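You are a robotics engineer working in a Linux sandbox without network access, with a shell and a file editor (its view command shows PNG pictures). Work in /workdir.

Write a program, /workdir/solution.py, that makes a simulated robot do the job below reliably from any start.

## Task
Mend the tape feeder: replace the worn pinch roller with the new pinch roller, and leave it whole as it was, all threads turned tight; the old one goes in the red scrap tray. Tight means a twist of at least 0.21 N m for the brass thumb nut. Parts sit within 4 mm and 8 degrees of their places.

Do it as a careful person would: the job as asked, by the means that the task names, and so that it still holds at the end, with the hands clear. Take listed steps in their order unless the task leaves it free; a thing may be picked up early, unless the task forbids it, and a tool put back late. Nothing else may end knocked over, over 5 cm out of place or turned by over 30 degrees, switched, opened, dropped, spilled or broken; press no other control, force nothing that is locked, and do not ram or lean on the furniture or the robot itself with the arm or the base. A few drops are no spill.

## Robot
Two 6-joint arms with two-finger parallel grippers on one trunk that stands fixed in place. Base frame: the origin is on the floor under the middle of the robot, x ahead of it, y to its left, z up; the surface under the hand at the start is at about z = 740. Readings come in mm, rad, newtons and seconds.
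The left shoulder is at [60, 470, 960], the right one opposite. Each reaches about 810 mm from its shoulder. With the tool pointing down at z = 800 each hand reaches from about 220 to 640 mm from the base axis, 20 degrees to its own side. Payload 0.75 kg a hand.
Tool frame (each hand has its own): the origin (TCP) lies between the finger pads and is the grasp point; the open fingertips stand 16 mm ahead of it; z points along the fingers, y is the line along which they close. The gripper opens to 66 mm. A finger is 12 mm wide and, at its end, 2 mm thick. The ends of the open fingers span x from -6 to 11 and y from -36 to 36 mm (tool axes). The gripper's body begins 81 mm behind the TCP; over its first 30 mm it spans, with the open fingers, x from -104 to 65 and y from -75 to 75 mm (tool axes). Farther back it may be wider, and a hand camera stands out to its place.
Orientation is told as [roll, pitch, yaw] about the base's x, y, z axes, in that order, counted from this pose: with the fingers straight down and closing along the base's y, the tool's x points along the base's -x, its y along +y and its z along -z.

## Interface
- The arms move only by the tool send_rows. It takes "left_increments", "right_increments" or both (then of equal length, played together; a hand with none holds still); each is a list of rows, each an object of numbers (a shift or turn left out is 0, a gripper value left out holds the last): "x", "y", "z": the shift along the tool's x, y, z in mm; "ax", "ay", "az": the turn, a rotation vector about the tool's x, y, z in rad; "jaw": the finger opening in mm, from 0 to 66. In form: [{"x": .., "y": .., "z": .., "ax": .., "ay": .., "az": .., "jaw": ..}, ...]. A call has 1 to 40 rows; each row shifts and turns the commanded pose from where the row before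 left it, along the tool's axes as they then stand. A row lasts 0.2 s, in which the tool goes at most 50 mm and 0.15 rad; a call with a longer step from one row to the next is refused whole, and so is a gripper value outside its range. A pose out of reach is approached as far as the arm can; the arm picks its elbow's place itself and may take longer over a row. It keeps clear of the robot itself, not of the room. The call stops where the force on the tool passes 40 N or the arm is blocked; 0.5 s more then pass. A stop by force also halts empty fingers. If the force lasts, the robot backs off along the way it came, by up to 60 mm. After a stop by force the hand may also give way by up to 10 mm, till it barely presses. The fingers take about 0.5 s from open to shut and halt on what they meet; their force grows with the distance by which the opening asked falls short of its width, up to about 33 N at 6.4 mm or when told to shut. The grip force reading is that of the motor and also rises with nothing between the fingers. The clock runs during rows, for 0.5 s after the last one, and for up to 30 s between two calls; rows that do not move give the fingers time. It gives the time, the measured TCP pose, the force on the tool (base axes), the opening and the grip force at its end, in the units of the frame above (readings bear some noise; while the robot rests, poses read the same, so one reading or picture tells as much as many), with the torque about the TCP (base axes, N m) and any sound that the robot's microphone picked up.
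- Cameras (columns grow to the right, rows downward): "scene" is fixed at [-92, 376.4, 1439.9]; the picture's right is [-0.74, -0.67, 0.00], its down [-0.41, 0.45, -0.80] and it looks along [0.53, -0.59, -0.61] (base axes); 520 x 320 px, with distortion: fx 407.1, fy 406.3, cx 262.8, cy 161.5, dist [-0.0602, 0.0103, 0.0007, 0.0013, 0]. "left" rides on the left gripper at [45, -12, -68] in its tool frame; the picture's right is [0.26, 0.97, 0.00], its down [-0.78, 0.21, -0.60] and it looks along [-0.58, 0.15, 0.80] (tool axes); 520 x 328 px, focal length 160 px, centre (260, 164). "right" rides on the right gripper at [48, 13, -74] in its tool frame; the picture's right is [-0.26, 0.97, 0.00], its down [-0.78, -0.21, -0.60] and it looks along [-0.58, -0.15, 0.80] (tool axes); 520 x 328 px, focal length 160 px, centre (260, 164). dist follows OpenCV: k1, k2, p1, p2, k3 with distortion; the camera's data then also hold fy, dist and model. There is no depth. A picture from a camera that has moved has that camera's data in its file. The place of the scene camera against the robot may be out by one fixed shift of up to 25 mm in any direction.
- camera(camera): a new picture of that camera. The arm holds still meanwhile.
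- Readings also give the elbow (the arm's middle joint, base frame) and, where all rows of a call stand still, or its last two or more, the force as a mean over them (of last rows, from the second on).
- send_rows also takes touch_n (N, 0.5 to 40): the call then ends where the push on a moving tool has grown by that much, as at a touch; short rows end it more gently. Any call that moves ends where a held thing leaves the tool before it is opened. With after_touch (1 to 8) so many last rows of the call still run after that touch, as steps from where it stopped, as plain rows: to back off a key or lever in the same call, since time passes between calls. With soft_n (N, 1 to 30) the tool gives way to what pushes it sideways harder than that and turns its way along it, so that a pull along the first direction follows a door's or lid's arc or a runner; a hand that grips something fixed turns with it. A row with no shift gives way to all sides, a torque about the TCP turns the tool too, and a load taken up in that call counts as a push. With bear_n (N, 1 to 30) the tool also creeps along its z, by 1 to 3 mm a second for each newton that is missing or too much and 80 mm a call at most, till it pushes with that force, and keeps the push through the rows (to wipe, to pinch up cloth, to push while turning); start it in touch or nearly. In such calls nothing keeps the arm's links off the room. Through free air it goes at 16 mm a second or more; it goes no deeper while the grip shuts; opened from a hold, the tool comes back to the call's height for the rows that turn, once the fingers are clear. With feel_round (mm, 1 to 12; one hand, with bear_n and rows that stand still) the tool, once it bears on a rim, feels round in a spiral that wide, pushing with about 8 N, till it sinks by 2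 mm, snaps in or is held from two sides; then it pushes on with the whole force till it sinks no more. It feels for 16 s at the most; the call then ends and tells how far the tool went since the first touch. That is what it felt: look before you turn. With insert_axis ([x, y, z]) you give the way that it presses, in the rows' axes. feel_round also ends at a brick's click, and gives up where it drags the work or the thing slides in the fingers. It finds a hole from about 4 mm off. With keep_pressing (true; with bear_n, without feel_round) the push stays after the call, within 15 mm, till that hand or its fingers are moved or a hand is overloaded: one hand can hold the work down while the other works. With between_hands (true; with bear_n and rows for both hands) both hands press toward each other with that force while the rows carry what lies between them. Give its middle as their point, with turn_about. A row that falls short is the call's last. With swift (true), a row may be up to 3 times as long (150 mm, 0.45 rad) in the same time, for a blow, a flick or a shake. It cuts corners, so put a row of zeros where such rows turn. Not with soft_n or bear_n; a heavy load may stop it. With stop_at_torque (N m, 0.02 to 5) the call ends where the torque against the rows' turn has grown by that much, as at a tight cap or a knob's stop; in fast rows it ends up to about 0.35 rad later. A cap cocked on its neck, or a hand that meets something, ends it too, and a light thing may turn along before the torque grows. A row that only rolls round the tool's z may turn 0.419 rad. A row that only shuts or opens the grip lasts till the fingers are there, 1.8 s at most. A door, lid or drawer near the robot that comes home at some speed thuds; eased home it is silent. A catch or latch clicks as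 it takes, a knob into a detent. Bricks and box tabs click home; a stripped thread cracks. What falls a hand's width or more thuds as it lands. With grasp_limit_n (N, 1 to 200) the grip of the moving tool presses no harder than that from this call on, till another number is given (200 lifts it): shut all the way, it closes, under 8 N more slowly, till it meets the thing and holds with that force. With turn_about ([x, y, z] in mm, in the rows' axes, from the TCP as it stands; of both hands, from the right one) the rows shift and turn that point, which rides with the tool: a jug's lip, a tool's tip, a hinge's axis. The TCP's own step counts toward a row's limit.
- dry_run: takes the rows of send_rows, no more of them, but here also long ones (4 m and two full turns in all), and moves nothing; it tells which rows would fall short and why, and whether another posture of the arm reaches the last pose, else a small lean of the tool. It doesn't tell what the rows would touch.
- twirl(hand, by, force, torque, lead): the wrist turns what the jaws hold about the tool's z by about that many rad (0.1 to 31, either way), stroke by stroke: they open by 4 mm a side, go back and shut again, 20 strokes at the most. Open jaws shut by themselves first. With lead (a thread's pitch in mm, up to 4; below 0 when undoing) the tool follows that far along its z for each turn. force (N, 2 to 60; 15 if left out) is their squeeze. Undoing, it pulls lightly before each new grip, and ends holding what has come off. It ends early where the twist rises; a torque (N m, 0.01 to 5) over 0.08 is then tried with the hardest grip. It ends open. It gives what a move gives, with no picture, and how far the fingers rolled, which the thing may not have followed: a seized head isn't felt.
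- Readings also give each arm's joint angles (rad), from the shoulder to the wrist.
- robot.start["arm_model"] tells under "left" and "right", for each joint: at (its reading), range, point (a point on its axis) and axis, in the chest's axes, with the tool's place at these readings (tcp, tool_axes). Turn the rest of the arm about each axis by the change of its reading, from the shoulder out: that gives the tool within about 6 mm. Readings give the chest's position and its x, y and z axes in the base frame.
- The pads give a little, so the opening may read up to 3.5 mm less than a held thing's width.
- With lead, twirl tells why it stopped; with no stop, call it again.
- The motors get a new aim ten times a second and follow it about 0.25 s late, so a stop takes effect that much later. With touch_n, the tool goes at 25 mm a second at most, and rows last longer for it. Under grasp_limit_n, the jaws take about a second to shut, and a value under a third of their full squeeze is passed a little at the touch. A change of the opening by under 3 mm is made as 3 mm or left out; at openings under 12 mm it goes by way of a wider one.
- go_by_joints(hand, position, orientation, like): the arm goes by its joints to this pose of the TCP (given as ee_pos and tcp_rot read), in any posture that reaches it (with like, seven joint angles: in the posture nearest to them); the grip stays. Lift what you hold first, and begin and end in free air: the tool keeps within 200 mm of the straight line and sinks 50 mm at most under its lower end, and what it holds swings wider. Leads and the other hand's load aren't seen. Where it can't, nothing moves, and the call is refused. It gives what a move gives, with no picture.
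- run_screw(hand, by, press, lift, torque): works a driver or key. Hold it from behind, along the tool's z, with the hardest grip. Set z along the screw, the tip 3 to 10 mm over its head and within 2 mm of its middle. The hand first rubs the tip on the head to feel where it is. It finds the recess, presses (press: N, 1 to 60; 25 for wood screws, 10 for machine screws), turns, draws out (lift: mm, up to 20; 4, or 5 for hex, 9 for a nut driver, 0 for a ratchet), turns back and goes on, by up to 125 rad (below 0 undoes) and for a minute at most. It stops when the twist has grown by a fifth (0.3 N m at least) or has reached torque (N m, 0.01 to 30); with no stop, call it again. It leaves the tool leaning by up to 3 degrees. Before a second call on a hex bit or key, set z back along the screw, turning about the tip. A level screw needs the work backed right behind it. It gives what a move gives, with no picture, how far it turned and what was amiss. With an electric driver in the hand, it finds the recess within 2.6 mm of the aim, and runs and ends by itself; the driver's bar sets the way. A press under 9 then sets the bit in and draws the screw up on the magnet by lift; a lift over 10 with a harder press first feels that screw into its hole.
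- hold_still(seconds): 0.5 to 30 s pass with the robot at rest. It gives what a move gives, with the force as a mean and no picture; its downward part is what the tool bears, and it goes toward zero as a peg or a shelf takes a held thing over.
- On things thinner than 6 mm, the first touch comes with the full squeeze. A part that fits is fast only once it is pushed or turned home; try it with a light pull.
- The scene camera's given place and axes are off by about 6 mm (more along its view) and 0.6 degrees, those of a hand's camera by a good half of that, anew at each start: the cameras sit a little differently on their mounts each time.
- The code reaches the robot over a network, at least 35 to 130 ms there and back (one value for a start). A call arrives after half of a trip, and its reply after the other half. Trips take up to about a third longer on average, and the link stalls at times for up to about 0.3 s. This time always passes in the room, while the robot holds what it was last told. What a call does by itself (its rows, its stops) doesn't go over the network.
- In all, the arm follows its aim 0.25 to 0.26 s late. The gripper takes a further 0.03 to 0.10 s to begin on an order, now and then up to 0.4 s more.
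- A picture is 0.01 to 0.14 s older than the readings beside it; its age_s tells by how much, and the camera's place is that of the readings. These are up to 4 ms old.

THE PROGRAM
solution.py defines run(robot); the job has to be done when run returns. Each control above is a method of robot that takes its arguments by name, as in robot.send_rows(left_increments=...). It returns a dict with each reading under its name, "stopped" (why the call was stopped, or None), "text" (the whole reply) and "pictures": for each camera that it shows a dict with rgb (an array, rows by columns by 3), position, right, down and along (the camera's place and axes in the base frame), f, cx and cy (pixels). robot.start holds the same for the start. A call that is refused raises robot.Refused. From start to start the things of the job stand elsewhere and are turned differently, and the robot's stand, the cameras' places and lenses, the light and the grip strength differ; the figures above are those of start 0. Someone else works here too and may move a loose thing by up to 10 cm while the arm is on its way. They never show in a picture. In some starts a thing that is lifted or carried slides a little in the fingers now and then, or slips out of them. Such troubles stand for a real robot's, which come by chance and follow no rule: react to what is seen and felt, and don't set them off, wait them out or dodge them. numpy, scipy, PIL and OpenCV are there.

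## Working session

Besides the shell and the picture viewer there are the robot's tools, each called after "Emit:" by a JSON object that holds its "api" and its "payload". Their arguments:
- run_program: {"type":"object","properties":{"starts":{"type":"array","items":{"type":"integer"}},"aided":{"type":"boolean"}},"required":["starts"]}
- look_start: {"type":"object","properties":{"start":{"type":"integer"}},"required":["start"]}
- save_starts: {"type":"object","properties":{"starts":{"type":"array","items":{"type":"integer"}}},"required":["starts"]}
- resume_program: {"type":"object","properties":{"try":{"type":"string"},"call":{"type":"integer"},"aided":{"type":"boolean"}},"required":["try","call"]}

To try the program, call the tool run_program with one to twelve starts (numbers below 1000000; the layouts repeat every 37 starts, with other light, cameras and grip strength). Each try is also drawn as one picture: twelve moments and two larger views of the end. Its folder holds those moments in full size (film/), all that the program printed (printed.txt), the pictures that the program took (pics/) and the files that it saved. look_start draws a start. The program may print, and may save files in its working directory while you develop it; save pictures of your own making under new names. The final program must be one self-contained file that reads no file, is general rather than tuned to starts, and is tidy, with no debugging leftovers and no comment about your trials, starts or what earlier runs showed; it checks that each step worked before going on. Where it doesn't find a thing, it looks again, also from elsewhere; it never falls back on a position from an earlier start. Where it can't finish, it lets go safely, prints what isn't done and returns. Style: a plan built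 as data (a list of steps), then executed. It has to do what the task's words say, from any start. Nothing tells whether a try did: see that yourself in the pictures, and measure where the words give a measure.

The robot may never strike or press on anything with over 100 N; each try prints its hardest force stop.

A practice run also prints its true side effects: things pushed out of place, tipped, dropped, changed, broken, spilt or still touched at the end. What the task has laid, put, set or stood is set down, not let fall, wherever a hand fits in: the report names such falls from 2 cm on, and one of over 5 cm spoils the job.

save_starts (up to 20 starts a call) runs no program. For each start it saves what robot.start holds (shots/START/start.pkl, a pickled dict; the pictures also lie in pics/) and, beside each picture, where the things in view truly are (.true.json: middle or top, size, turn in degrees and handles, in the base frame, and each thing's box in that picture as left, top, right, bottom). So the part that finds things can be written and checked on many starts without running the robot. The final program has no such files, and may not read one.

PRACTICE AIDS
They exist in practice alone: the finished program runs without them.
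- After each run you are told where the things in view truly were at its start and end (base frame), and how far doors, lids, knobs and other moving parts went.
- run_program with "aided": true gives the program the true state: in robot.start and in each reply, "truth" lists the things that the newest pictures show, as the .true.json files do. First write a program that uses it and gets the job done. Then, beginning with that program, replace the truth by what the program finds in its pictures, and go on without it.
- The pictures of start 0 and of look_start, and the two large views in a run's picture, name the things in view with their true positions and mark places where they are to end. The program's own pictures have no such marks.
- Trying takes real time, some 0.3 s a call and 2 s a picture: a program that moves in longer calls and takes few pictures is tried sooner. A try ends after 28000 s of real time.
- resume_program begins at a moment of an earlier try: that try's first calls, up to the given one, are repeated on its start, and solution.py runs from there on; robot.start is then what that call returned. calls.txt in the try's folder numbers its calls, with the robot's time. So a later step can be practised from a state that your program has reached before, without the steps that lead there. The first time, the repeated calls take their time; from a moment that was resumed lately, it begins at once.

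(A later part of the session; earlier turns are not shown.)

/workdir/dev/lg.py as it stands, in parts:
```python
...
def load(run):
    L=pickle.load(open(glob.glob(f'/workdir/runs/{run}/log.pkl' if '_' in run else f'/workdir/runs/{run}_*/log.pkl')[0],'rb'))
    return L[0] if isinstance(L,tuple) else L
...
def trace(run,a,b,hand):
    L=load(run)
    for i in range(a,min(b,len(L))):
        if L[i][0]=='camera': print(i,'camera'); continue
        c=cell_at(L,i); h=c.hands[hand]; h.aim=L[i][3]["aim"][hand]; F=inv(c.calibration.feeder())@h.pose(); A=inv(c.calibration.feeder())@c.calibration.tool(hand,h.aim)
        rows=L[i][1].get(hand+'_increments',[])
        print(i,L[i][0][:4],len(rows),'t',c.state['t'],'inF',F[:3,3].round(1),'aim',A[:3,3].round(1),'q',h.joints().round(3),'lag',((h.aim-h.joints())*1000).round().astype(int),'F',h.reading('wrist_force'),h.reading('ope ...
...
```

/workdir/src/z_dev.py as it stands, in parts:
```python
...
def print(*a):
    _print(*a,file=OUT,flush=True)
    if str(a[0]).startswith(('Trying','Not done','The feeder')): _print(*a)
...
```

```bash
cd /workdir; for s in 4 6 7 11 10; do echo "=== $s"; grep -n -E "MARK|Trying|WAY|grip |lift |left the tool|MAP" runs/016_start$s/out.txt | sed -E 's/ miss .*//' | cut -c1-250 | sed -n '/MARK 4 call/,/MARK 8 call/p' | head -60; done
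```

```text
=== 4
372:==== MARK 4 call 284 t 533.5
374:  WAY pressure bridge left lean 0 direct
384:  lift True l t 551.7 inF [-19.1  -2.3 124.2]
388:     grip True [-18.9   0.7   9.4] z axis [ 0.03 -0.07 -1.  ]
396:     grip True [-19.2   0.7   9.8] z axis [ 0.02 -0.07 -1.  ]
407:==== MARK 5 call 314 t 568.5
409:  WAY worn pinch roller left lean 0 (340, -30, 758, 90)
419:  lift True l t 588.3 inF [  5.8   0.2 102.5]
423:     grip True [ 4.5 -0.1  9.3] z axis [-0.01  0.01 -1.  ]
431:     grip True [4.5 0.  9.3] z axis [-0.01  0.01 -1.  ]
440:  WAY worn pinch roller right lean 0 direct
451:  lift True r t 622.5 inF [ 103.2 -124.2   27.8]
455:     grip True [ 2.  -0.1  6.7] z axis [ 0.01 -0.   -1.  ]
456:  [call 354 send_rows] stopped in row 6 (right hand): the held thing left the tool; the commanded pose is now the measured one ['stopped in row 6 (right hand): the held thing left the tool; the commanded pose is now the measured one']
457:Trying to put the worn roller in the scrap tray: the held thing left the tool.
458:==== MARK 5 recover 354 call 354 t 624.9
502:  MAP {'first nut': (356, 252, 746, 0), 'second nut': (464, 268, 746, 0), 'bridge': None, 'worn roller': (332, -36, 758, 90), 'new roller': (592, -76, 758, 172), 'tray': (520, -220, 740, 23), 'rest': (576, 144, 740, 90), 'leaflet': (761, 253, 740
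503:  WAY worn pinch roller right lean 0 direct
513:  lift True r t 676.7 inF [ 105.4 -131.6   31. ]
517:     grip True [ 3.3 -0.1  8. ] z axis [-0.  0. -1.]
525:     grip True [ 3.2 -0.   7.5] z axis [ 0.01  0.   -1.  ]
533:==== MARK 6 call 399 t 692.6
535:  WAY new pinch roller right lean 25 direct
545:  lift True r t 706.8 inF [175.6 121.3  30.5]
549:     grip True [ 3.9 -0.   7.3] z axis [-0.36  0.03 -0.93]
554:     grip True [ 3.8 -0.3  6.9] z axis [-0.36  0.04 -0.93]
560:     grip True [ 3.9 -0.3  6.9] z axis [-0.36  0.05 -0.93]
583:==== MARK 7 call 440 t 743.4
585:Trying to put the pressure bridge back: the pressure bridge is nowhere to be seen.
586:==== MARK 7 recover 440 call 440 t 743.4
631:  MAP {'first nut': (356, 252, 746, 0), 'second nut': (464, 268, 746, 0), 'bridge': None, 'worn roller': (516, -220, 764, 21), 'new roller': (452, 86, 806, -83), 'tray': (520, -216, 740, 23), 'rest': (576, 144, 740, 90), 'leaflet': (757, 253, 740
632:Trying to put the pressure bridge back: the pressure bridge is nowhere to be seen.
633:==== MARK 7 recover 462 call 462 t 773.7
674:  MAP {'first nut': (356, 252, 746, 0), 'second nut': (464, 268, 746, 0), 'bridge': None, 'worn roller': (516, -220, 764, 21), 'new roller': (453, 83, 806, -83), 'tray': (520, -220, 740, 23), 'rest': (576, 144, 740, 90), 'leaflet': (757, 257, 740
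675:Trying to put the pressure bridge back: the pressure bridge is nowhere to be seen.
676:==== MARK 7 recover 484 call 484 t 814.1
718:  MAP {'first nut': (356, 252, 746, 0), 'second nut': None, 'bridge': None, 'worn roller': (516, -220, 764, 21), 'new roller': (452, 85, 806, -83), 'tray': (524, -228, 740, 23), 'rest': (576, 140, 740, 90), 'leaflet': (757, 257, 740, -36), 'frame
719:Trying to put the pressure bridge back: the pressure bridge is nowhere to be seen.
720:==== MARK 7 recover 506 call 506 t 851.1
763:  MAP {'first nut': (356, 256, 746, 0), 'second nut': (464, 268, 746, 0), 'bridge': (596, 268, 757, 150), 'worn roller': (516, -220, 764, 21), 'new roller': (453, 91, 806, -83), 'tray': (516, -216, 740, 23), 'rest': (576, 144, 740, 90), 'leaflet'
764:  WAY pressure bridge left lean 0 direct
775:  lift True l t 913.8 inF [-170.3  147.6   29.3]
779:     grip True [-19.5   0.4   8.6] z axis [ 0.01 -0.07 -1.  ]
784:     grip True [-19.4   0.7   8.9] z axis [ 0.02 -0.07 -1.  ]
790:     grip True [-19.5   0.7   8.7] z axis [ 0.03 -0.07 -1.  ]
811:==== MARK 8 call 577 t 949.2
=== 6
269:==== MARK 4 call 167 t 307.5
271:  WAY pressure bridge left lean 0 direct
281:  lift True l t 324.7 inF [-21.5  -1.1 126.8]
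285:     grip True [-21.3  -0.2   7.4] z axis [ 0.01 -0.01 -1.  ]
286:  [call 185 send_rows] stopped in row 4 (left hand): the held thing left the tool; the commanded pose is now the measured one ['stopped in row 4 (left hand): the held thing left the tool; the commanded pose is now the measured one']
287:Trying to take off the pressure bridge: the held thing left the tool.
288:==== MARK 4 recover 185 call 185 t 326.7
345:  MAP {'first nut': (328, 372, 746, 0), 'second nut': (312, 464, 746, 0), 'bridge': (358, 189, 832, -62), 'worn roller': (358, 189, 806, -62), 'new roller': (512, 176, 758, 105), 'tray': (516, -124, 740, 90), 'rest': (532, 396, 740, 90), 'leaflet
346:  WAY pressure bridge left lean 0 direct
356:  lift True l t 391.4 inF [-21.8   0.5 124.5]
360:     grip True [-19.7  -0.1   6.9] z axis [ 0.01 -0.01 -1.  ]
368:     grip True [-20.4   0.2  12.5] z axis [-0.13 -0.01 -0.99]
377:==== MARK 5 call 242 t 405.4
379:  WAY worn pinch roller left lean 14 (385, -75, 758, 90)
389:  lift True l t 425.4 inF [ 4.4 -1.  99.4]
393:     grip True [4.3 0.  9.9] z axis [ 0.24  0.   -0.97]
401:     grip True [ 4.1 -0.  11.8] z axis [ 0.27  0.   -0.96]
408:  WAY worn pinch roller right lean 0 direct
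419:  lift True r t 460.1 inF [ 243.2 -101.5   30.7]
423:     grip True [2.3 0.1 6.1] z axis [ 0.    0.01 -1.  ]
431:     grip True [3.1 0.1 5.9] z axis [ 0.02  0.01 -1.  ]
439:==== MARK 6 call 296 t 474.7
441:  WAY new pinch roller left lean 0 direct
452:  lift True l t 495.8 inF [ 83.6 131.6  29.8]
456:     grip True [2.9 0.  8.3] z axis [-0.01 -0.01 -1.  ]
461:     grip True [2.8 0.1 8.5] z axis [-0.01 -0.   -1.  ]
467:     grip True [ 3.8 -0.1  8.1] z axis [-0.   -0.01 -1.  ]
490:==== MARK 7 call 340 t 523.5
492:  WAY pressure bridge left lean 0 direct
502:  lift True l t 538.2 inF [ 181.1 -149.    29.6]
506:     grip True [-21.1  -0.    8.1] z axis [ 0.   -0.01 -1.  ]
511:     grip True [-21.2  -0.    9.5] z axis [-0.03 -0.02 -1.  ]
517:     grip True [-21.2   0.    9.5] z axis [-0.03 -0.02 -1.  ]
539:==== MARK 8 call 379 t 563.9
=== 7
323:==== MARK 4 call 202 t 367.6
325:  WAY pressure bridge right lean 0 direct
335:  lift True r t 383.3 inF [ 19.7  -1.3 125.3]
339:     grip True [-20.3  -0.1   8.5] z axis [ 0.01 -0.01 -1.  ]
347:     grip True [-20.8  -0.3  10.5] z axis [-0.05 -0.02 -1.  ]
355:==== MARK 5 call 229 t 399.2
357:  WAY worn pinch roller right lean 0 direct
367:  lift True r t 419.5 inF [-2.3 -3.1 98.7]
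371:     grip True [3.7 0.1 6.8] z axis [-0.   -0.01 -1.  ]
372:  [call 247 send_rows] stopped in row 4 (right hand): the held thing left the tool; the commanded pose is now the measured one ['stopped in row 4 (right hand): the held thing left the tool; the commanded pose is now the measured one']
373:Trying to put the worn roller in the scrap tray: the held thing left the tool.
374:==== MARK 5 recover 247 call 247 t 421.2
429:  MAP {'first nut': (308, -228, 746, 0), 'second nut': (296, -332, 746, 0), 'bridge': (328, -496, 757, 120), 'worn roller': (418, -95, 806, -69), 'new roller': (268, 128, 758, 30), 'tray': (460, -372, 740, 90), 'rest': (472, 152, 740, 90), 'leafl
430:  WAY worn pinch roller right lean 0 direct
440:  lift True r t 490.3 inF [-0.5 -1.2 97.6]
444:     grip True [ 3.2 -0.   6. ] z axis [ 0.01  0.01 -1.  ]
452:     grip True [3.1 0.2 6.2] z axis [ 0.01  0.01 -1.  ]
459:==== MARK 6 call 305 t 503.8
461:  WAY new pinch roller right lean 21 direct
471:  lift True r t 524.2 inF [-256.1  -56.8   27.7]
475:     grip True [ 4.2 -0.   8.2] z axis [-0.02  0.01 -1.  ]
480:     grip True [ 4.9 -0.   8.4] z axis [-0.    0.01 -1.  ]
486:     grip True [4.9 0.1 8.3] z axis [-0.    0.01 -1.  ]
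509:Trying to lay the new roller in the feeder: the new pinch roller is not in its place.
510:==== MARK 6 recover 354 call 354 t 558.3
555:  MAP {'first nut': (308, -228, 746, 0), 'second nut': (296, -328, 746, 0), 'bridge': (328, -500, 757, 120), 'worn roller': (464, -372, 763, 90), 'new roller': (418, -93, 807, -70), 'tray': (464, -368, 740, 90), 'rest': (472, 152, 740, 90), 'leaf
556:  WAY new pinch roller right lean 0 direct
566:  lift True r t 616.9 inF [ -3.2  -0.1 100.9]
570:     grip True [3.  0.1 7.8] z axis [ 0.01 -0.   -1.  ]
575:     grip True [2.9 0.  8. ] z axis [ 0.01  0.   -1.  ]
581:     grip True [3.  0.1 7.8] z axis [ 0.01 -0.   -1.  ]
605:Trying to lay the new roller in the feeder: the new pinch roller is not in its place.
606:==== MARK 6 recover 421 call 421 t 641.3
647:  MAP {'first nut': (308, -228, 746, 0), 'second nut': (296, -332, 746, 0), 'bridge': (328, -496, 757, 120), 'worn roller': (464, -372, 763, 90), 'new roller': (418, -93, 807, -70), 'tray': (464, -368, 740, 90), 'rest': (472, 152, 740, 90), 'leaf
648:  WAY new pinch roller right lean 0 direct
658:  lift True r t 694.4 inF [ -3.3   1.6 102. ]
662:     grip True [ 3.7 -0.   9.1] z axis [ 0.01 -0.01 -1.  ]
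667:     grip True [ 3.6 -0.   9.3] z axis [ 0.01 -0.   -1.  ]
673:     grip True [3.7 0.  9. ] z axis [ 0.    0.01 -1.  ]
696:Trying to lay the new roller in the feeder: the new pinch roller is not in its place.
697:==== MARK 6 recover 489 call 489 t 722.8
739:  MAP {'first nut': (308, -228, 746, 0), 'second nut': (296, -332, 746, 0), 'bridge': (328, -496, 757, 120), 'worn roller': (464, -372, 763, 90), 'new roller': (418, -93, 807, -70), 'tray': (464, -372, 740, 90), 'rest': (472, 152, 740, 90), 'leaf
740:  WAY new pinch roller right lean 0 direct
750:  lift True r t 776.5 inF [  1.1  -0.1 105.5]
754:     grip True [2.4 0.1 8.5] z axis [ 0.01 -0.01 -1.  ]
759:     grip True [2.4 0.  8.7] z axis [ 0.01 -0.01 -1.  ]
765:     grip True [2.4 0.  8.5] z axis [ 0.01 -0.02 -1.  ]
789:Trying to lay the new roller in the feeder: the new pinch roller is not in its place.
790:==== MARK 6 recover 559 call 559 t 808.5
831:  MAP {'first nut': (308, -228, 746, 0), 'second nut': (296, -332, 746, 0), 'bridge': (328, -496, 757, 120), 'worn roller': (464, -372, 763, 90), 'new roller': (418, -92, 807, -70), 'tray': (464, -372, 740, 90), 'rest': (472, 152, 740, 90), 'leaf
832:  WAY new pinch roller right lean 0 direct
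842:  lift True r t 866.1 inF [ -4.2   0.6 101.6]
846:     grip True [3.3 0.1 8.9] z axis [ 0.01 -0.   -1.  ]
851:     grip True [3.1 0.  9.2] z axis [ 0.01  0.   -1.  ]
857:     grip True [3.2 0.1 9. ] z axis [ 0.01  0.   -1.  ]
881:Trying to lay the new roller in the feeder: the new pinch roller is not in its place.
882:==== MARK 6 recover 637 call 637 t 895.7
923:  MAP {'first nut': (308, -228, 746, 0), 'second nut': (296, -332, 746, 0), 'bridge': (328, -496, 757, 120), 'worn roller': (464, -372, 763, 90), 'new roller': (418, -92, 807, -70), 'tray': (464, -372, 740, 90), 'rest': (476, 152, 740, 90), 'leaf
924:  WAY new pinch roller right lean 0 direct
934:  lift True r t 948.2 inF [  0.8   0.9 100.7]
=== 11
274:==== MARK 4 call 146 t 300.1
276:  WAY pressure bridge right lean 0 direct
286:  lift True r t 316.7 inF [-20.6   1.3 127.2]
290:     grip True [-20.4  -0.2   8.2] z axis [ 0.01 -0.02 -1.  ]
298:     grip True [-19.8  -0.2  10. ] z axis [-0.06 -0.02 -1.  ]
308:==== MARK 5 call 175 t 333.8
310:  WAY worn pinch roller right lean 0 direct
320:  lift True r t 353.5 inF [  2.5   1.3 100.4]
324:     grip True [4.3 0.1 6.5] z axis [ 0.01 -0.01 -1.  ]
332:     grip True [ 4.3 -0.1  6.5] z axis [ 0.01 -0.01 -1.  ]
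340:==== MARK 6 call 202 t 367.2
342:  WAY new pinch roller left lean 0 (340, 30, 758, 0)
353:  lift True l t 383.6 inF [349.1  29.1  32. ]
357:     grip True [2.2 0.  7.2] z axis [ 0.01  0.01 -1.  ]
358:  [call 214 send_rows] stopped in row 5 (left hand): the held thing left the tool; the commanded pose is now the measured one ['stopped in row 5 (left hand): the held thing left the tool; the commanded pose is now the measured one']
359:Trying to lay the new roller in the feeder: the held thing left the tool.
360:==== MARK 6 recover 214 call 214 t 385.9
403:  MAP {'first nut': (508, -164, 746, 0), 'second nut': (296, -344, 746, 0), 'bridge': (328, -496, 757, 120), 'worn roller': (464, -370, 764, 89), 'new roller': (340, 204, 758, 150), 'tray': (464, -368, 740, 90), 'rest': (476, 148, 740, 90), 'leaf
404:  WAY new pinch roller left lean 0 (340, 30, 758, 0)
415:  lift True l t 434.2 inF [360.   19.5  33.3]
419:     grip True [ 3.3 -0.   7.3] z axis [-0.01 -0.   -1.  ]
427:     grip True [ 4.  -0.   7.3] z axis [ 0.01 -0.   -1.  ]
435:  WAY new pinch roller right lean 0 direct
446:  lift True r t 468.1 inF [190.4  14.3  27.4]
450:     grip True [2.1 0.1 7.6] z axis [ 0.02  0.01 -1.  ]
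451:  [call 276 send_rows] stopped in row 4 (right hand): the held thing left the tool; the commanded pose is now the measured one ['stopped in row 4 (right hand): the held thing left the tool; the commanded pose is now the measured one']
452:Trying to lay the new roller in the feeder: the held thing left the tool.
453:==== MARK 6 recover 276 call 276 t 470.1
499:  MAP {'first nut': (504, -164, 746, 0), 'second nut': (296, -344, 746, 0), 'bridge': (328, -496, 757, 120), 'worn roller': (464, -370, 764, 89), 'new roller': (340, 32, 758, 0), 'tray': (464, -368, 740, 90), 'rest': (476, 148, 740, 90), 'leaflet
500:  WAY new pinch roller right lean 0 direct
510:  lift True r t 525.4 inF [192.3  16.4  31.6]
514:     grip True [2.8 0.  6.8] z axis [ 0.01  0.02 -1.  ]
519:     grip True [ 2.7 -0.2  6.9] z axis [ 0.01  0.02 -1.  ]
525:     grip True [ 2.8 -0.   6.9] z axis [ 0.01  0.01 -1.  ]
548:Trying to lay the new roller in the feeder: the new pinch roller is not in its place.
549:==== MARK 6 recover 344 call 344 t 557.4
590:  MAP {'first nut': (508, -164, 746, 0), 'second nut': (296, -344, 746, 0), 'bridge': (328, -496, 757, 120), 'worn roller': (464, -370, 764, 89), 'new roller': (351, -165, 806, 88), 'tray': (464, -368, 740, 90), 'rest': (476, 148, 740, 90), 'leaf
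591:  WAY new pinch roller right lean 0 direct
601:  lift True r t 608.0 inF [  1.   -1.3 101.9]
605:     grip True [3.4 0.  6.9] z axis [ 0.01 -0.01 -1.  ]
610:     grip True [ 3.4 -0.   6.9] z axis [ 0.01  0.01 -1.  ]
616:     grip True [3.5 0.  6.8] z axis [ 0.01  0.01 -1.  ]
640:Trying to lay the new roller in the feeder: the new pinch roller is not in its place.
641:==== MARK 6 recover 411 call 411 t 635.6
682:  MAP {'first nut': (508, -164, 746, 0), 'second nut': (296, -344, 746, 0), 'bridge': (328, -496, 757, 120), 'worn roller': (464, -370, 764, 89), 'new roller': (352, -165, 806, 88), 'tray': (468, -372, 740, 90), 'rest': (476, 152, 740, 90), 'leaf
683:  WAY new pinch roller right lean 0 direct
693:  lift True r t 687.3 inF [  0.7  -1.5 103.5]
697:     grip True [2.4 0.  7.8] z axis [ 0.01 -0.   -1.  ]
702:     grip True [ 1.7 -0.1  7.7] z axis [-0.01 -0.   -1.  ]
708:     grip True [ 1.7 -0.   7.7] z axis [-0.   -0.01 -1.  ]
732:Trying to lay the new roller in the feeder: the new pinch roller is not in its place.
733:==== MARK 6 recover 477 call 477 t 710.9
774:  MAP {'first nut': (504, -164, 746, 0), 'second nut': (296, -344, 746, 0), 'bridge': (328, -496, 757, 120), 'worn roller': (464, -370, 764, 89), 'new roller': (352, -166, 806, 88), 'tray': (464, -372, 740, 90), 'rest': (476, 148, 740, 90), 'leaf
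775:  WAY new pinch roller right lean 0 direct
785:  lift True r t 764.0 inF [  0.3  -1.6 103. ]
789:     grip True [4.4 0.1 8.1] z axis [ 0.01  0.01 -1.  ]
794:     grip True [ 3.6 -0.   8.3] z axis [-0.  0. -1.]
800:     grip True [ 3.6 -0.   8.2] z axis [-0.01 -0.01 -1.  ]
821:     grip True [ 4.4  0.1 11.1] z axis [ 0.01 -0.01 -1.  ]
845:==== MARK 7 call 570 t 816.5
=== 10
416:==== MARK 4 call 327 t 575.7
418:  WAY pressure bridge right lean 0 direct
428:  lift True r t 591.8 inF [-21.5  -1.2 122.6]
432:     grip True [-20.7   0.    7.6] z axis [-0.01  0.01 -1.  ]
440:     grip True [-20.5  -0.1   8.5] z axis [-0.    0.01 -1.  ]
451:==== MARK 5 call 357 t 608.9
453:  WAY worn pinch roller right lean 0 direct
463:  lift True r t 632.1 inF [  1.3   1.  100.2]
467:     grip True [3.9 0.1 8.7] z axis [ 0.02 -0.01 -1.  ]
475:     grip True [ 4.2 -0.1  8.4] z axis [ 0.03 -0.   -1.  ]
483:==== MARK 6 call 387 t 647.5
485:  WAY new pinch roller right lean 28 direct
495:  lift True r t 669.5 inF [ 48.5 198.9  27.7]
499:     grip True [ 4.5  0.  10.2] z axis [-0.14  0.01 -0.99]
504:     grip True [ 4.7 -0.1 11.2] z axis [-0.1   0.02 -0.99]
510:     grip True [ 4.7 -0.  11.1] z axis [-0.11  0.02 -0.99]
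534:Trying to lay the new roller in the feeder: the new pinch roller is not in its place.
535:==== MARK 6 recover 438 call 438 t 707.0
578:  MAP {'first nut': (384, -252, 746, 0), 'second nut': (520, -196, 746, 0), 'bridge': (400, -436, 757, 90), 'worn roller': (570, -365, 764, 90), 'new roller': (463, -72, 806, 40), 'tray': (568, -364, 740, 90), 'rest': (576, 156, 740, 90), 'leafle
579:  WAY new pinch roller right lean 0 direct
589:  lift True r t 760.2 inF [ 2.7 -0.2 97. ]
593:     grip True [3.6 0.1 6.9] z axis [ 0.02  0.01 -1.  ]
598:     grip True [ 3.6 -0.1  7.4] z axis [ 0.02  0.   -1.  ]
604:     grip True [ 3.6 -0.1  7.3] z axis [ 0.02 -0.01 -1.  ]
621:     grip False [ 3.6 -0.1  7.3] z axis [ 0.02 -0.01 -1.  ]
638:     grip False [ 3.6 -0.1  7.3] z axis [ 0.02 -0.01 -1.  ]
654:     grip False [ 3.6 -0.1  7.3] z axis [ 0.02 -0.01 -1.  ]
671:     grip False [ 3.6 -0.1  7.3] z axis [ 0.02 -0.01 -1.  ]
688:     grip False [ 3.6 -0.1  7.3] z axis [ 0.02 -0.01 -1.  ]
701:Trying to lay the new roller in the feeder: the new pinch roller does not go into its place.
702:==== MARK 6 recover 604 call 604 t 886.3
710:     grip True [ 2.9 -0.2  6.2] z axis [ 0.42 -0.01 -0.91]
716:Trying to lay the new roller in the feeder: the right arm could not get there.
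717:==== MARK 6 recover 614 call 614 t 901.2
726:     grip True [3.6 0.1 5.9] z axis [ 0.42 -0.01 -0.91]
777:  MAP {'first nut': (384, -252, 746, 0), 'second nut': (520, -196, 746, 0), 'bridge': (400, -436, 757, 90), 'worn roller': (570, -365, 764, 90), 'new roller': (540, -532, 758, 0), 'tray': (568, -364, 740, 90), 'rest': (576, 156, 740, 90), 'leafle
778:  WAY new pinch roller right lean 0 direct
788:  lift True r t 973.3 inF [-233.6 -403.1   31.8]
792:     grip True [2.9 0.1 7.5] z axis [-0.02  0.03 -1.  ]
797:     grip True [ 3.1 -0.1  8.6] z axis [ 0.02  0.03 -1.  ]
803:     grip True [3.1 0.1 8.4] z axis [ 0.02  0.03 -1.  ]
826:Trying to lay the new roller in the feeder: the new pinch roller is not in its place.
827:==== MARK 6 recover 699 call 699 t 1012.5
870:  MAP {'first nut': (384, -252, 746, 0), 'second nut': (520, -196, 746, 0), 'bridge': (400, -436, 757, 90), 'worn roller': (570, -365, 764, 90), 'new roller': (463, -72, 807, 40), 'tray': (568, -364, 740, 90), 'rest': (576, 156, 740, 90), 'leafle
871:  WAY new pinch roller right lean 0 direct
881:  lift True r t 1068.2 inF [ -3.8  -4.  103.9]
885:     grip True [2.3 0.2 8.4] z axis [-0.01  0.01 -1.  ]
890:     grip True [ 1.9 -0.1  9.2] z axis [-0.    0.01 -1.  ]
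896:     grip True [ 2.6 -0.   9.3] z axis [ 0.02 -0.   -1.  ]
919:Trying to lay the new roller in the feeder: the new pinch roller is not in its place.
920:==== MARK 6 recover 763 call 763 t 1095.2
963:  MAP {'first nut': (384, -252, 746, 0), 'second nut': (520, -196, 746, 0), 'bridge': (400, -436, 757, 90), 'worn roller': (570, -365, 764, 90), 'new roller': (463, -72, 807, 39), 'tray': (568, -364, 740, 90), 'rest': (576, 156, 740, 90), 'leafle
964:  WAY new pinch roller right lean 0 direct
974:  lift True r t 1152.8 inF [  3.   -1.1 101.9]
978:     grip True [ 3.  -0.1  8.6] z axis [ 0.02  0.01 -1.  ]
983:     grip True [ 3.  -0.1  8.9] z axis [ 0.02  0.01 -1.  ]
989:     grip True [3.1 0.  8.6] z axis [ 0.02  0.01 -1.  ]
1013:==== MARK 7 call 834 t 1182.9
1015:  WAY pressure bridge right lean 0 direct
1025:  lift True r t 1199.0 inF [-290.5 -257.4   31.9]
```

```bash
cd /workdir; f(){ sed -E 's/ +/ /g' | cut -c1-${1:-170}; }; sed -n '604,621p;703,716p' runs/016_start10/out.txt | f 200; echo; echo START7; grep -n -B26 "first thumb nut: the feeder" runs/016_start7/out.txt | f 150; grep -h "truth \[" runs/016_start5/out.txt | cut -d'[' -f2 | uniq -c | tr '\n' ' '; grep -n "truth \[" runs/016_start4/out.txt | awk -F'[][]' '{if($2!=p)print $1,$2,$3; p=$2}'
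```

```text
 grip True [ 3.6 -0.1 7.3] z axis [ 0.02 -0.01 -1. ]
 fit 12 share 0.58 [ 0.6 -0.1 0.4] [-0. -0.2 -0.1]
 settle r t 774.1 inF [ 3.6 -0. 98.7] miss [ 0. -0.2 0. ] [ 0. 0. -0.] lag [-8 5 -8 6 4 3] q6 0.04 F [6.9, 6.5, 9.5] [0.06, -0.19, 0.09] jaw 35.7 32.5
 step r t 775.1 inF [ 3.2 0.2 95.9] miss [-0.5 -0.2 -0.9] [ 0.2 0. -0.3] lag [ -3 9 -18 3 12 -3] q6 0.04 F [7.0, 5.6, 9.8] [0.11, -0.12, 0.02] jaw 35.7 32.8
 step r t 776.1 inF [ 3.3 0.2 95.8] miss [-0.4 -0.2 0.9] [-0.1 0.3 -0.3] lag [ -3 3 -14 3 -3 -14] q6 0.04 F [-11.5, -11.9, 4.6] [0.33, -0.29, -0.07] jaw 35.4 33.7
 step r t 777.3 inF [ 3. -0. 94.3] miss [-0.5 -0.6 1.3] [-0.1 0.1 0.1] lag [-3 5 -7 5 -2 -8] q6 0.04 F [4.4, 2.4, 8.9] [0.11, -0.1, -0.08] jaw 35.4 32.9
 step r t 778.1 inF [ 2.8 -0.2 92.6] miss [-0.5 -0.8 1.5] [-0.1 0.1 0.2] lag [ -3 8 -10 5 -1 -6] q6 0.03 F [3.0, 1.3, 9.6] [0.1, -0.05, -0.05] jaw 35.4 32.9
 step r t 779.0 inF [ 2.9 -0. 91.5] miss [-0.5 -0.6 2.3] [-0.1 0.1 0. ] lag [ -3 10 -12 5 -2 3] q6 0.04 F [-0.3, 0.1, 8.1] [0.06, -0.03, 0.1] jaw 35.4 33.3
 step r t 779.8 inF [ 2.8 0.2 89.5] miss [-0.7 -0.5 2.2] [-0. 0. -0.2] lag [ -3 12 -14 5 3 -2] q6 0.04 F [2.6, 0.9, 9.7] [-0.01, 0.01, 0.08] jaw 35.4 33.2
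 step r t 780.8 inF [ 2.9 0.2 89.2] miss [-0.6 -0.4 3.8] [-0. 0. -0.2] lag [ -3 13 -23 5 -2 -14] q6 0.04 F [-6.5, -7.5, 8.3] [-0.03, -0.11, -0.09] jaw 35.4 33.1
 step r t 781.6 inF [ 3. 0.1 89.1] miss [-0.5 -0.4 5.6] [-0. 0. -0.1] lag [ -3 15 -20 5 -6 -12] q6 0.04 F [-6.8, -7.0, 9.7] [-0.05, -0.05, -0.07] jaw 35.4 32.7
 step r t 782.6 inF [ 3. -0.1 88.8] miss [-0.4 -0.6 7.2] [ 0.1 -0.1 -0.1] lag [ -3 19 -11 5 -6 -12] q6 0.04 F [-3.1, -2.0, 13.6] [-0.13, 0.02, -0.08] jaw 35.4 32.7
 lower r t 782.6 inF [ 3. -0.1 88.8] miss [-0.4 -0.6 18.6] [ 0.1 -0.1 -0.1] lag [ -3 19 -11 5 -6 -12] q6 0.04 F [-3.1, -2.0, 13.6] [-0.13, 0.02, -0.08] jaw 35.4 32.7
 settle r t 785.9 inF [ 2.9 0.2 102.7] miss [-0.7 -0.5 -0.5] [-0.2 0.2 -0.1] lag [ -9 -56 -20 3 -1 1] q6 0.04 F [2.5, 1.8, -5.7] [-0.01, 0.04, 0.02] jaw 35.4 32.7
 [pic 98 call 505 right]
 truth [460.0, -77.0, 794.0] -141.0 [('new pinch', [0.0, -0.0, 97.0], -141.0, 32), ('pressure ', [278.2, 241.8, 11.0], -90.0, 0), ('brass thu', [33.9, 130.8, 6.0], -63.0, 0), ('brass thu', [174.5, 91.
 fit 2 share 0.36 [-2.5 0. 1.4] [-0.1 -3.4 0.2]
 grip False [ 3.6 -0.1 7.3] z axis [ 0.02 -0.01 -1. ]
 travel r t 889.7 inF [-23.2 136.7 161.3] miss [ 1. -0.1 4.1] [ 0. -0.3 0.2] lag [ -1 -53 6 3 -17 -2] q6 -0.08 F [-1.1, -0.9, -3.9] [-0.06, 0.0, 0.0] jaw 35.4 32.7
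 [pic 103 call 606 right]
 truth [460.0, -77.0, 794.0] -141.0 [('new pinch', [26.2, -134.5, 157.0], -120.0, 35), ('pressure ', [278.2, 241.8, 11.0], -90.0, 0), ('brass thu', [33.9, 130.8, 6.0], -63.0, 0), ('brass thu', [174.5,
 bare True (355, 15, 758, 60)
 [pic 104 call 608 right]
 truth [460.0, -77.0, 794.0] -141.0 [('new pinch', [25.6, -135.2, 66.0], -120.0, 35), ('pressure ', [278.2, 241.8, 11.0], -90.0, 0), ('brass thu', [33.9, 130.8, 6.0], -63.0, 0), ('brass thu', [174.5, 
 fit 2 share 0.78 [ 0.7 -0.1 1.1] [ -0.1 -23.9 -0.4]
 grip True [ 2.9 -0.2 6.2] z axis [ 0.42 -0.01 -0.91]
 step r t 897.9 inF [-72.1 120.1 30. ] miss [-26.7 -45.4 -1.2] [ 1.7 -0.9 0. ] lag [ -5 143 -319 2 185 -7] q6 -0.08 F [-0.1, 0.8, -0.8] [0.13, -0.14, -0.01] jaw 35.4 33.1
 step r t 898.8 inF [-72.6 120. 30. ] miss [-27.1 -45.9 0.7] [ 1.4 -0.8 0.1] lag [ -1 141 -311 -4 173 -7] q6 -0.08 F [-8.0, -13.3, -0.2] [0.21, -0.06, -0.01] jaw 35.4 33.2
 step r t 899.6 inF [-73.3 119.6 28.9] miss [-27.3 -46.6 1.4] [ 1.3 -0.8 0.1] lag [ -1 146 -319 -4 175 -7] q6 -0.08 F [-7.2, -10.6, 0.6] [0.07, 0.04, 0.02] jaw 35.4 33.2
 step r t 900.4 inF [-72.9 119.9 28.5] miss [-27.2 -46.2 2.9] [ 1.4 -0.8 0.1] lag [ -1 148 -318 -4 174 -7] q6 -0.08 F [-2.4, -2.6, -0.2] [-0.15, 0.12, 0.03] jaw 35.4 32.9
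 [call 614 send_rows] None ['right hand out of reach, approached as far as the arm can: row 1 (row 1: joint 2 at its end (1 is at the shoulder); short by 3.0 mm and 0.0 rad)']
Trying to lay the new roller in the feeder: the right arm could not get there.

START7
113-==== MARK 1 call 46 t 95.2
114- STEP find the scrap tray and the new roller
115-==== MARK 2 call 46 t 95.2
116- STEP take off the first thumb nut
117- travel r t 104.6 inF [-68.5 -0.9 162.9] miss [-0.5 -1.7 -3.4] [-0.5 0.1 -0.1] lag [ 3 -3 -29 1 10 -7] q6 0.00 F [-10.8, -15.0, -2.3] [0.17, -0.12
118- [pic 20 call 48 right]
119- truth [429.0, -84.0, 794.0] -77.0 [('new pinch', [-242.1, -106.3, 18.0], -152.0, 0), ('pressure ', [0.0, 0.0, 86.0], -77.0, 0), ('brass thu', [-6
120- fit 23 share 0.73 [-0.1 -0.3 -0.4] [-0.1 -0. -0.2]
121- [pic 21 call 50 right]
122- truth [429.0, -84.0, 794.0] -77.0 [('new pinch', [-242.1, -106.3, 18.0], -152.0, 0), ('pressure ', [0.0, 0.0, 86.0], -77.0, 0), ('brass thu', [-6
123- fit 23 share 0.69 [ 0.7 0.5 -0.5] [ 0.4 0.1 -0.2]
124- fit 2 share 0.89 [ 0.2 -0.5 -0.5] [-0.1 0.2 0.1]
125- seen thumb nut [ 0.2 -0.5 -0.5] True
126- strokes lean 0 sweep 2.87
127- settle r t 113.8 inF [-70.7 0.2 117.5] miss [0. 0.7 1.2] [ 0.4 -0.2 0.1] lag [ -2 -1 -27 -4 16 -5] q6 2.87 F [3.6, 5.4, 3.3] [-0.11, 0.16, -0.05]
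128- turn 2.87>-2.87 h 0.91 twist -0.03 r t 118.0 inF [-70.8 -0.1 118. ] miss [0. 0. 0.] [0. 0. 0.] lag [ 0 -20 -25 -2 14 -17] q6 -2.86 F [-3.0, -4.4,
129- [pic 22 call 57 right]
130- truth [429.0, -84.0, 794.0] -78.0 [('new pinch', [-240.2, -110.5, 18.0], -152.0, 0), ('pressure ', [0.0, 0.0, 86.0], -78.0, 0), ('brass thu', [-6
131- fit 23 share 0.67 [-0.4 0.2 -0.1] [ 0.3 0.1 -0. ]
132- fit 2 share 0.87 [ 0.3 -0.6 -0.4] [0.1 0.2 0. ]
133- seen thumb nut [ 0.3 -0.6 0.5] True
134- settle r t 129.9 inF [-68.8 -2. 113.6] miss [-1.7 -1.6 -3.7] [-0.5 0.3 0.1] lag [ -3 1 -36 2 18 4] q6 2.87 F [-5.8, -7.4, 0.6] [0.09, -0.1, 0.02]
135- turn 2.87>-2.87 h 1.83 twist -0.00 r t 134.1 inF [-69.4 -3.9 114.4] miss [0. 0. 0.] [0. 0. 0.] lag [ -3 -14 -24 -1 11 -17] q6 -2.86 F [-9.6, -12.
136- [pic 23 call 68 right]
137- truth [419.0, -94.0, 794.0] -70.0 [('new pinch', [-259.2, -63.1, 18.0], -152.0, 0), ('pressure ', [0.0, -0.0, 86.0], -69.0, 0), ('brass thu', [-7
138- fit 23 share 0.09 [ 3.4 -1.2 0.8] [0.1 0.2 0.3]
139:Trying to take off the first thumb nut: the feeder is not where it was.
     25 393.0, 125.0, 794.0] -82.0        2 392.0, 125.0, 794.0] -82.0        8 392.0, 126.0, 794.0] -82.0        2 392.0, 125.0, 794.0] -82.0        2 392.0, 126.0, 794.0] -82.0       42 392.0, 125.0, 794.0] -82.0        5 392.0, 126.0, 794.0] -82.0        1 391.0, 126.0, 794.0] -82.0       12 391.0, 126.0, 794.0] -81.0        1 391.0, 126.0, 794.0] -82.0        4 390.0, 126.0, 794.0] -82.0        1 390.0, 126.0, 794.0] -83.0        1 389.0, 126.0, 794.0] -83.0  8:     truth  450.0, 92.0, 794.0  -84.0 
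231:     truth  450.0, 91.0, 794.0  -84.0 
322:     truth  451.0, 90.0, 794.0  -83.0 
1129:     truth  450.0, 90.0, 794.0  -83.0 
1143:     truth  450.0, 89.0, 794.0  -82.0 
1208:     truth  450.0, 88.0, 794.0  -82.0 
```

```bash
cd /workdir/dev; cat > t9.py <<'E'
from lg import *
trace('016_start7',55,68,'right'); print(); trace('016_start10',1128,1143,'right')
L=load('016_start10')
for i in (487,489,490,491,492,493,494): print(i,L[i][0],[(t['centre'],t['yaw'],t['tilt']) for t in L[i][2].get('truth',[]) if 'centre' in t and t['name'] in('new pinch roller','tape feeder frame')])
trace('016_start10',485,496,'right')
print(L[0][2]['arm_model']['right']['range'])
E
python3 t9.py | sed -E 's/ +/ /g'
```

```text
55 send 17 t 118.0 inF [-70.8 -0.1 118. ] aim [-73.4 3.6 136.7] q [ 0.92 0.93 0.76 -0.03 1.44 -2.86] lag [ 0 -20 -25 -2 14 -17] F [-3.0, -4.4, 0.7] 26.9 
56 send 17 t 122.4 inF [-69.9 -0.7 114.5] aim [-73.5 3.3 137.2] q [ 0.92 0.93 0.77 -0.04 1.43 2.88] lag [ 0 -27 -24 1 14 5] F [-1.6, -2.1, -2.0] 40.0 
57 camera
58 send 2 t 123.6 inF [-68.5 -0.5 115.4] aim [-71.4 3.1 126.3] q [ 0.92 0.94 0.75 -0.04 1.45 2.87] lag [ 0 3 -43 0 24 -9] F [-10.1, -14.0, -1.9] 40.0 
59 send 1 t 124.4 inF [-69.1 -0.8 114.3] aim [-72.8 1.2 124.9] q [ 0.92 0.95 0.73 -0.04 1.46 2.87] lag [ 1 -7 -22 4 9 -8] F [-10.1, -14.3, -1.0] 40.0 
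60 send 2 t 125.4 inF [-69.7 -1.4 115.8] aim [-72.8 4.3 146.7] q [ 0.92 0.94 0.75 -0.03 1.45 2.87] lag [ -2 -44 -18 1 7 -3] F [11.6, 15.9, 0.0] 40.0 
61 send 2 t 126.3 inF [-69.3 -1. 115.2] aim [-71. 3.5 126.3] q [ 0.92 0.94 0.75 -0.03 1.45 2.87] lag [ -2 1 -39 -3 21 5] F [-1.8, -4.2, 1.2] 40.0 
62 send 1 t 127.1 inF [-68.1 -1. 114. ] aim [-72.1 1.8 124.9] q [ 0.92 0.94 0.74 -0.04 1.46 2.88] lag [ 2 -2 -33 -1 16 -2] F [-9.7, -13.8, -0.8] 40.0 
63 send 2 t 128.1 inF [-69.4 -0.9 117.9] aim [-75.2 3.8 151.6] q [ 0.92 0.94 0.74 -0.04 1.46 2.87] lag [ 2 -41 -33 0 17 -9] F [6.8, 8.0, -2.5] 40.0 
64 send 2 t 129.1 inF [-69.4 -1.3 115.2] aim [-72.3 1.3 125.1] q [ 0.93 0.94 0.75 -0.04 1.45 2.87] lag [ 0 3 -40 2 25 -4] F [-4.5, -6.1, -0.2] 40.0 
65 send 1 t 129.9 inF [-68.8 -2. 113.6] aim [-70.7 2.3 123.4] q [ 0.92 0.94 0.74 -0.04 1.46 2.87] lag [ -3 1 -36 2 18 4] F [-5.8, -7.4, 0.6] 40.0 
66 send 17 t 134.1 inF [-69.4 -3.9 114.4] aim [-71.3 0.7 130. ] q [ 0.93 0.94 0.76 -0.04 1.45 -2.86] lag [ -3 -14 -24 -1 11 -17] F [-9.6, -12.9, 0.2] 26.9 
67 send 17 t 138.3 inF [-45.4 14.8 114.6] aim [-71.9 -1.2 130.7] q [ 0.88 0.93 0.77 -0.07 1.44 2.86] lag [ 43 -15 -26 31 17 26] F [20.3, 3.4, 6.6] 38.1 

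1128 send 2 t 1512.8 inF [ 67.6 -2.3 121.4] aim [ 73.5 -0.7 160. ] q [ 0.68 1.03 0.6 0.26 1.32 -0.99] lag [ 4 -69 16 -2 -20 6] F [-0.9, -0.5, -3.5] 40.3 
1129 send 2 t 1513.8 inF [ 68. -2.2 123.6] aim [ 73.8 -4.1 160.5] q [ 0.68 1.02 0.6 0.27 1.32 -0.99] lag [ -2 -65 14 -1 -18 9] F [5.1, 5.3, -2.3] 40.3 
1130 send 2 t 1515.0 inF [ 67.6 -2. 124.2] aim [ 72.4 -2.2 148.2] q [ 0.68 1.02 0.6 0.26 1.32 -0.99] lag [ -1 -39 5 4 -13 5] F [-5.0, -4.9, -0.9] 26.4 
1131 send 15 t 1519.2 inF [ 67.5 0.8 123.5] aim [ 70.4 4.6 135. ] q [ 0.86 1.02 0.61 -0.31 1.31 0.88] lag [ 6 -10 -16 -3 4 16] F [-11.6, -15.7, -0.1] 26.4 
1132 send 2 t 1520.4 inF [ 68.1 1.9 124.7] aim [ 71.9 1.9 148.2] q [ 0.86 1.02 0.6 -0.3 1.31 0.88] lag [ 0 -42 12 -6 -13 11] F [2.0, 2.9, -0.4] 40.3 
1133 send 15 t 1524.0 inF [ 69.2 -2.3 124.8] aim [ 71. -4. 134.5] q [ 0.68 1.04 0.57 0.26 1.33 -0.98] lag [ -4 -27 24 4 -20 -4] F [-13.8, -10.6, 0.0] 40.3 
1134 camera
1135 send 2 t 1525.2 inF [ 69.5 -2.5 124.7] aim [ 73.9 -4.2 160.3] q [ 0.68 1.04 0.57 0.26 1.33 -0.99] lag [ -3 -78 44 3 -34 1] F [0.2, 1.0, -4.3] 40.3 
1136 send 1 t 1526.1 inF [ 69.5 -2.6 125.1] aim [ 73.9 -4. 160.4] q [ 0.68 1.04 0.57 0.26 1.34 -0.99] lag [ -3 -77 44 5 -35 -1] F [13.3, 9.9, -1.3] 40.3 
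1137 send 1 t 1526.9 inF [ 69.7 -2.7 125.1] aim [ 73.9 -3.6 160.5] q [ 0.68 1.04 0.57 0.27 1.33 -0.99] lag [ -2 -77 44 5 -33 -2] F [1.3, 1.3, -3.6] 40.3 
1138 send 1 t 1527.7 inF [ 70.5 -1.6 126.6] aim [ 73.9 -3.5 160.6] q [ 0.68 1.03 0.58 0.27 1.32 -0.99] lag [ -2 -71 34 1 -23 1] F [16.5, 13.7, 0.3] 40.3 
1139 send 1 t 1528.5 inF [ 69.9 -2.3 126.1] aim [ 73.9 -4.8 160.2] q [ 0.68 1.03 0.58 0.27 1.32 -0.99] lag [ -2 -69 30 -4 -22 2] F [8.4, 7.0, -1.8] 40.3 
1140 send 1 t 1529.3 inF [ 69.9 -2.6 126.4] aim [ 73.9 -4.9 160.1] q [ 0.68 1.03 0.58 0.27 1.32 -0.99] lag [ -2 -69 31 -5 -23 2] F [9.8, 7.6, -2.7] 40.3 
1141 send 2 t 1530.4 inF [ 69.7 -2.7 127.3] aim [ 73.6 -1. 160.1] q [ 0.68 1.03 0.58 0.26 1.33 -0.99] lag [ 4 -68 33 -2 -27 3] F [-3.5, -4.2, -3.4] 40.3 
1142 send 1 t 1531.2 inF [ 69.7 -0.8 127.7] aim [ 73.6 0.2 160.4] q [ 0.68 1.03 0.57 0.26 1.33 -0.99] lag [ 1 -69 36 6 -29 2] F [0.0, 0.2, -3.3] 40.3 
487 send_rows [([460.0, -77.0, 794.0], -141.0, 0), ([461.0, -76.0, 835.0], -141.0, 26)]
489 send_rows [([460.0, -77.0, 794.0], -141.0, 0), ([461.0, -76.0, 835.0], -141.0, 26)]
490 send_rows [([460.0, -77.0, 794.0], -141.0, 0), ([461.0, -76.0, 835.0], -141.0, 26)]
491 send_rows [([460.0, -77.0, 794.0], -141.0, 0), ([461.0, -76.0, 833.0], -141.0, 26)]
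492 send_rows [([460.0, -77.0, 794.0], -141.0, 0), ([461.0, -76.0, 832.0], -141.0, 26)]
493 send_rows [([460.0, -77.0, 794.0], -141.0, 0), ([460.0, -77.0, 829.0], -141.0, 27)]
494 send_rows [([460.0, -77.0, 794.0], -141.0, 0), ([460.0, -77.0, 829.0], -141.0, 27)]
485 send 2 t 767.6 inF [ 4.7 0.2 103. ] aim [ 9.7 -0.3 108.7] q [ 0.78 0.93 0.81 -0.03 1.44 0.04] lag [ -2 3 -25 1 4 3] F [-2.2, -1.0, 3.9] 35.4 
486 send 1 t 768.4 inF [ 4.9 0.3 103. ] aim [ 8.3 -0.4 106.9] q [ 0.78 0.94 0.8 -0.03 1.44 0.04] lag [ -3 3 -19 5 4 1] F [-10.5, -10.7, 3.2] 35.4 
487 send 2 t 769.4 inF [ 4.5 0.2 101.9] aim [ 5.4 -3.4 100.8] q [ 0.78 0.93 0.81 -0.03 1.44 0.04] lag [ -9 7 -10 7 5 -1] F [6.1, 6.9, 10.6] 35.7 
488 send 2 t 770.4 inF [ 4.4 0.3 101.6] aim [ 7.6 -3.2 102.7] q [ 0.78 0.93 0.81 -0.03 1.44 0.04] lag [ -9 10 -24 7 9 -11] F [-7.7, -7.3, 6.0] 35.4 
489 send 1 t 771.2 inF [ 4.5 0.2 101.6] aim [ 7.5 -3.2 102.6] q [ 0.78 0.93 0.81 -0.03 1.44 0.04] lag [ -9 11 -25 7 10 -13] F [-7.5, -7.1, 5.1] 35.4 
490 send 1 t 772.0 inF [ 4.5 0.1 101.8] aim [ 7.4 -3.3 102.9] q [ 0.78 0.94 0.79 -0.03 1.45 0.04] lag [ -8 5 -14 5 1 -9] F [-11.2, -10.2, 4.5] 35.4 
491 send 2 t 773.1 inF [ 4.1 -0. 100.4] aim [ 4.4 -0.8 98.5] q [ 0.78 0.94 0.8 -0.03 1.44 0.03] lag [-3 6 -6 6 2 -7] F [5.3, 4.7, 10.0] 35.4 
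492 send 2 t 774.1 inF [ 3.6 -0. 98.7] aim [ 4.5 -3.5 98. ] q [ 0.78 0.94 0.81 -0.03 1.44 0.04] lag [-8 5 -8 6 4 3] F [6.9, 6.5, 9.5] 35.7 
493 send 2 t 775.1 inF [ 3.2 0.2 95.9] aim [ 4.4 -0.7 96.3] q [ 0.78 0.94 0.82 -0.03 1.43 0.04] lag [ -3 9 -18 3 12 -3] F [7.0, 5.6, 9.8] 35.7 
494 send 2 t 776.1 inF [ 3.3 0.2 95.8] aim [ 7.1 -0.4 98.2] q [ 0.78 0.95 0.8 -0.02 1.44 0.04] lag [ -3 3 -14 3 -3 -14] F [-11.5, -11.9, 4.6] 35.4 
495 send 3 t 777.3 inF [ 3. -0. 94.3] aim [ 4.6 -0.6 93.6] q [ 0.78 0.94 0.81 -0.03 1.43 0.04] lag [-3 5 -7 5 -2 -8] F [4.4, 2.4, 8.9] 35.4 
[[-3.05433, 3.05433], [-1.81514, 1.22173], [0.0, 0.0], [0.03491, 3.10669], [-3.05433, 3.05433], [-1.8326, 2.19911], [-3.05433, 3.05433]]
```

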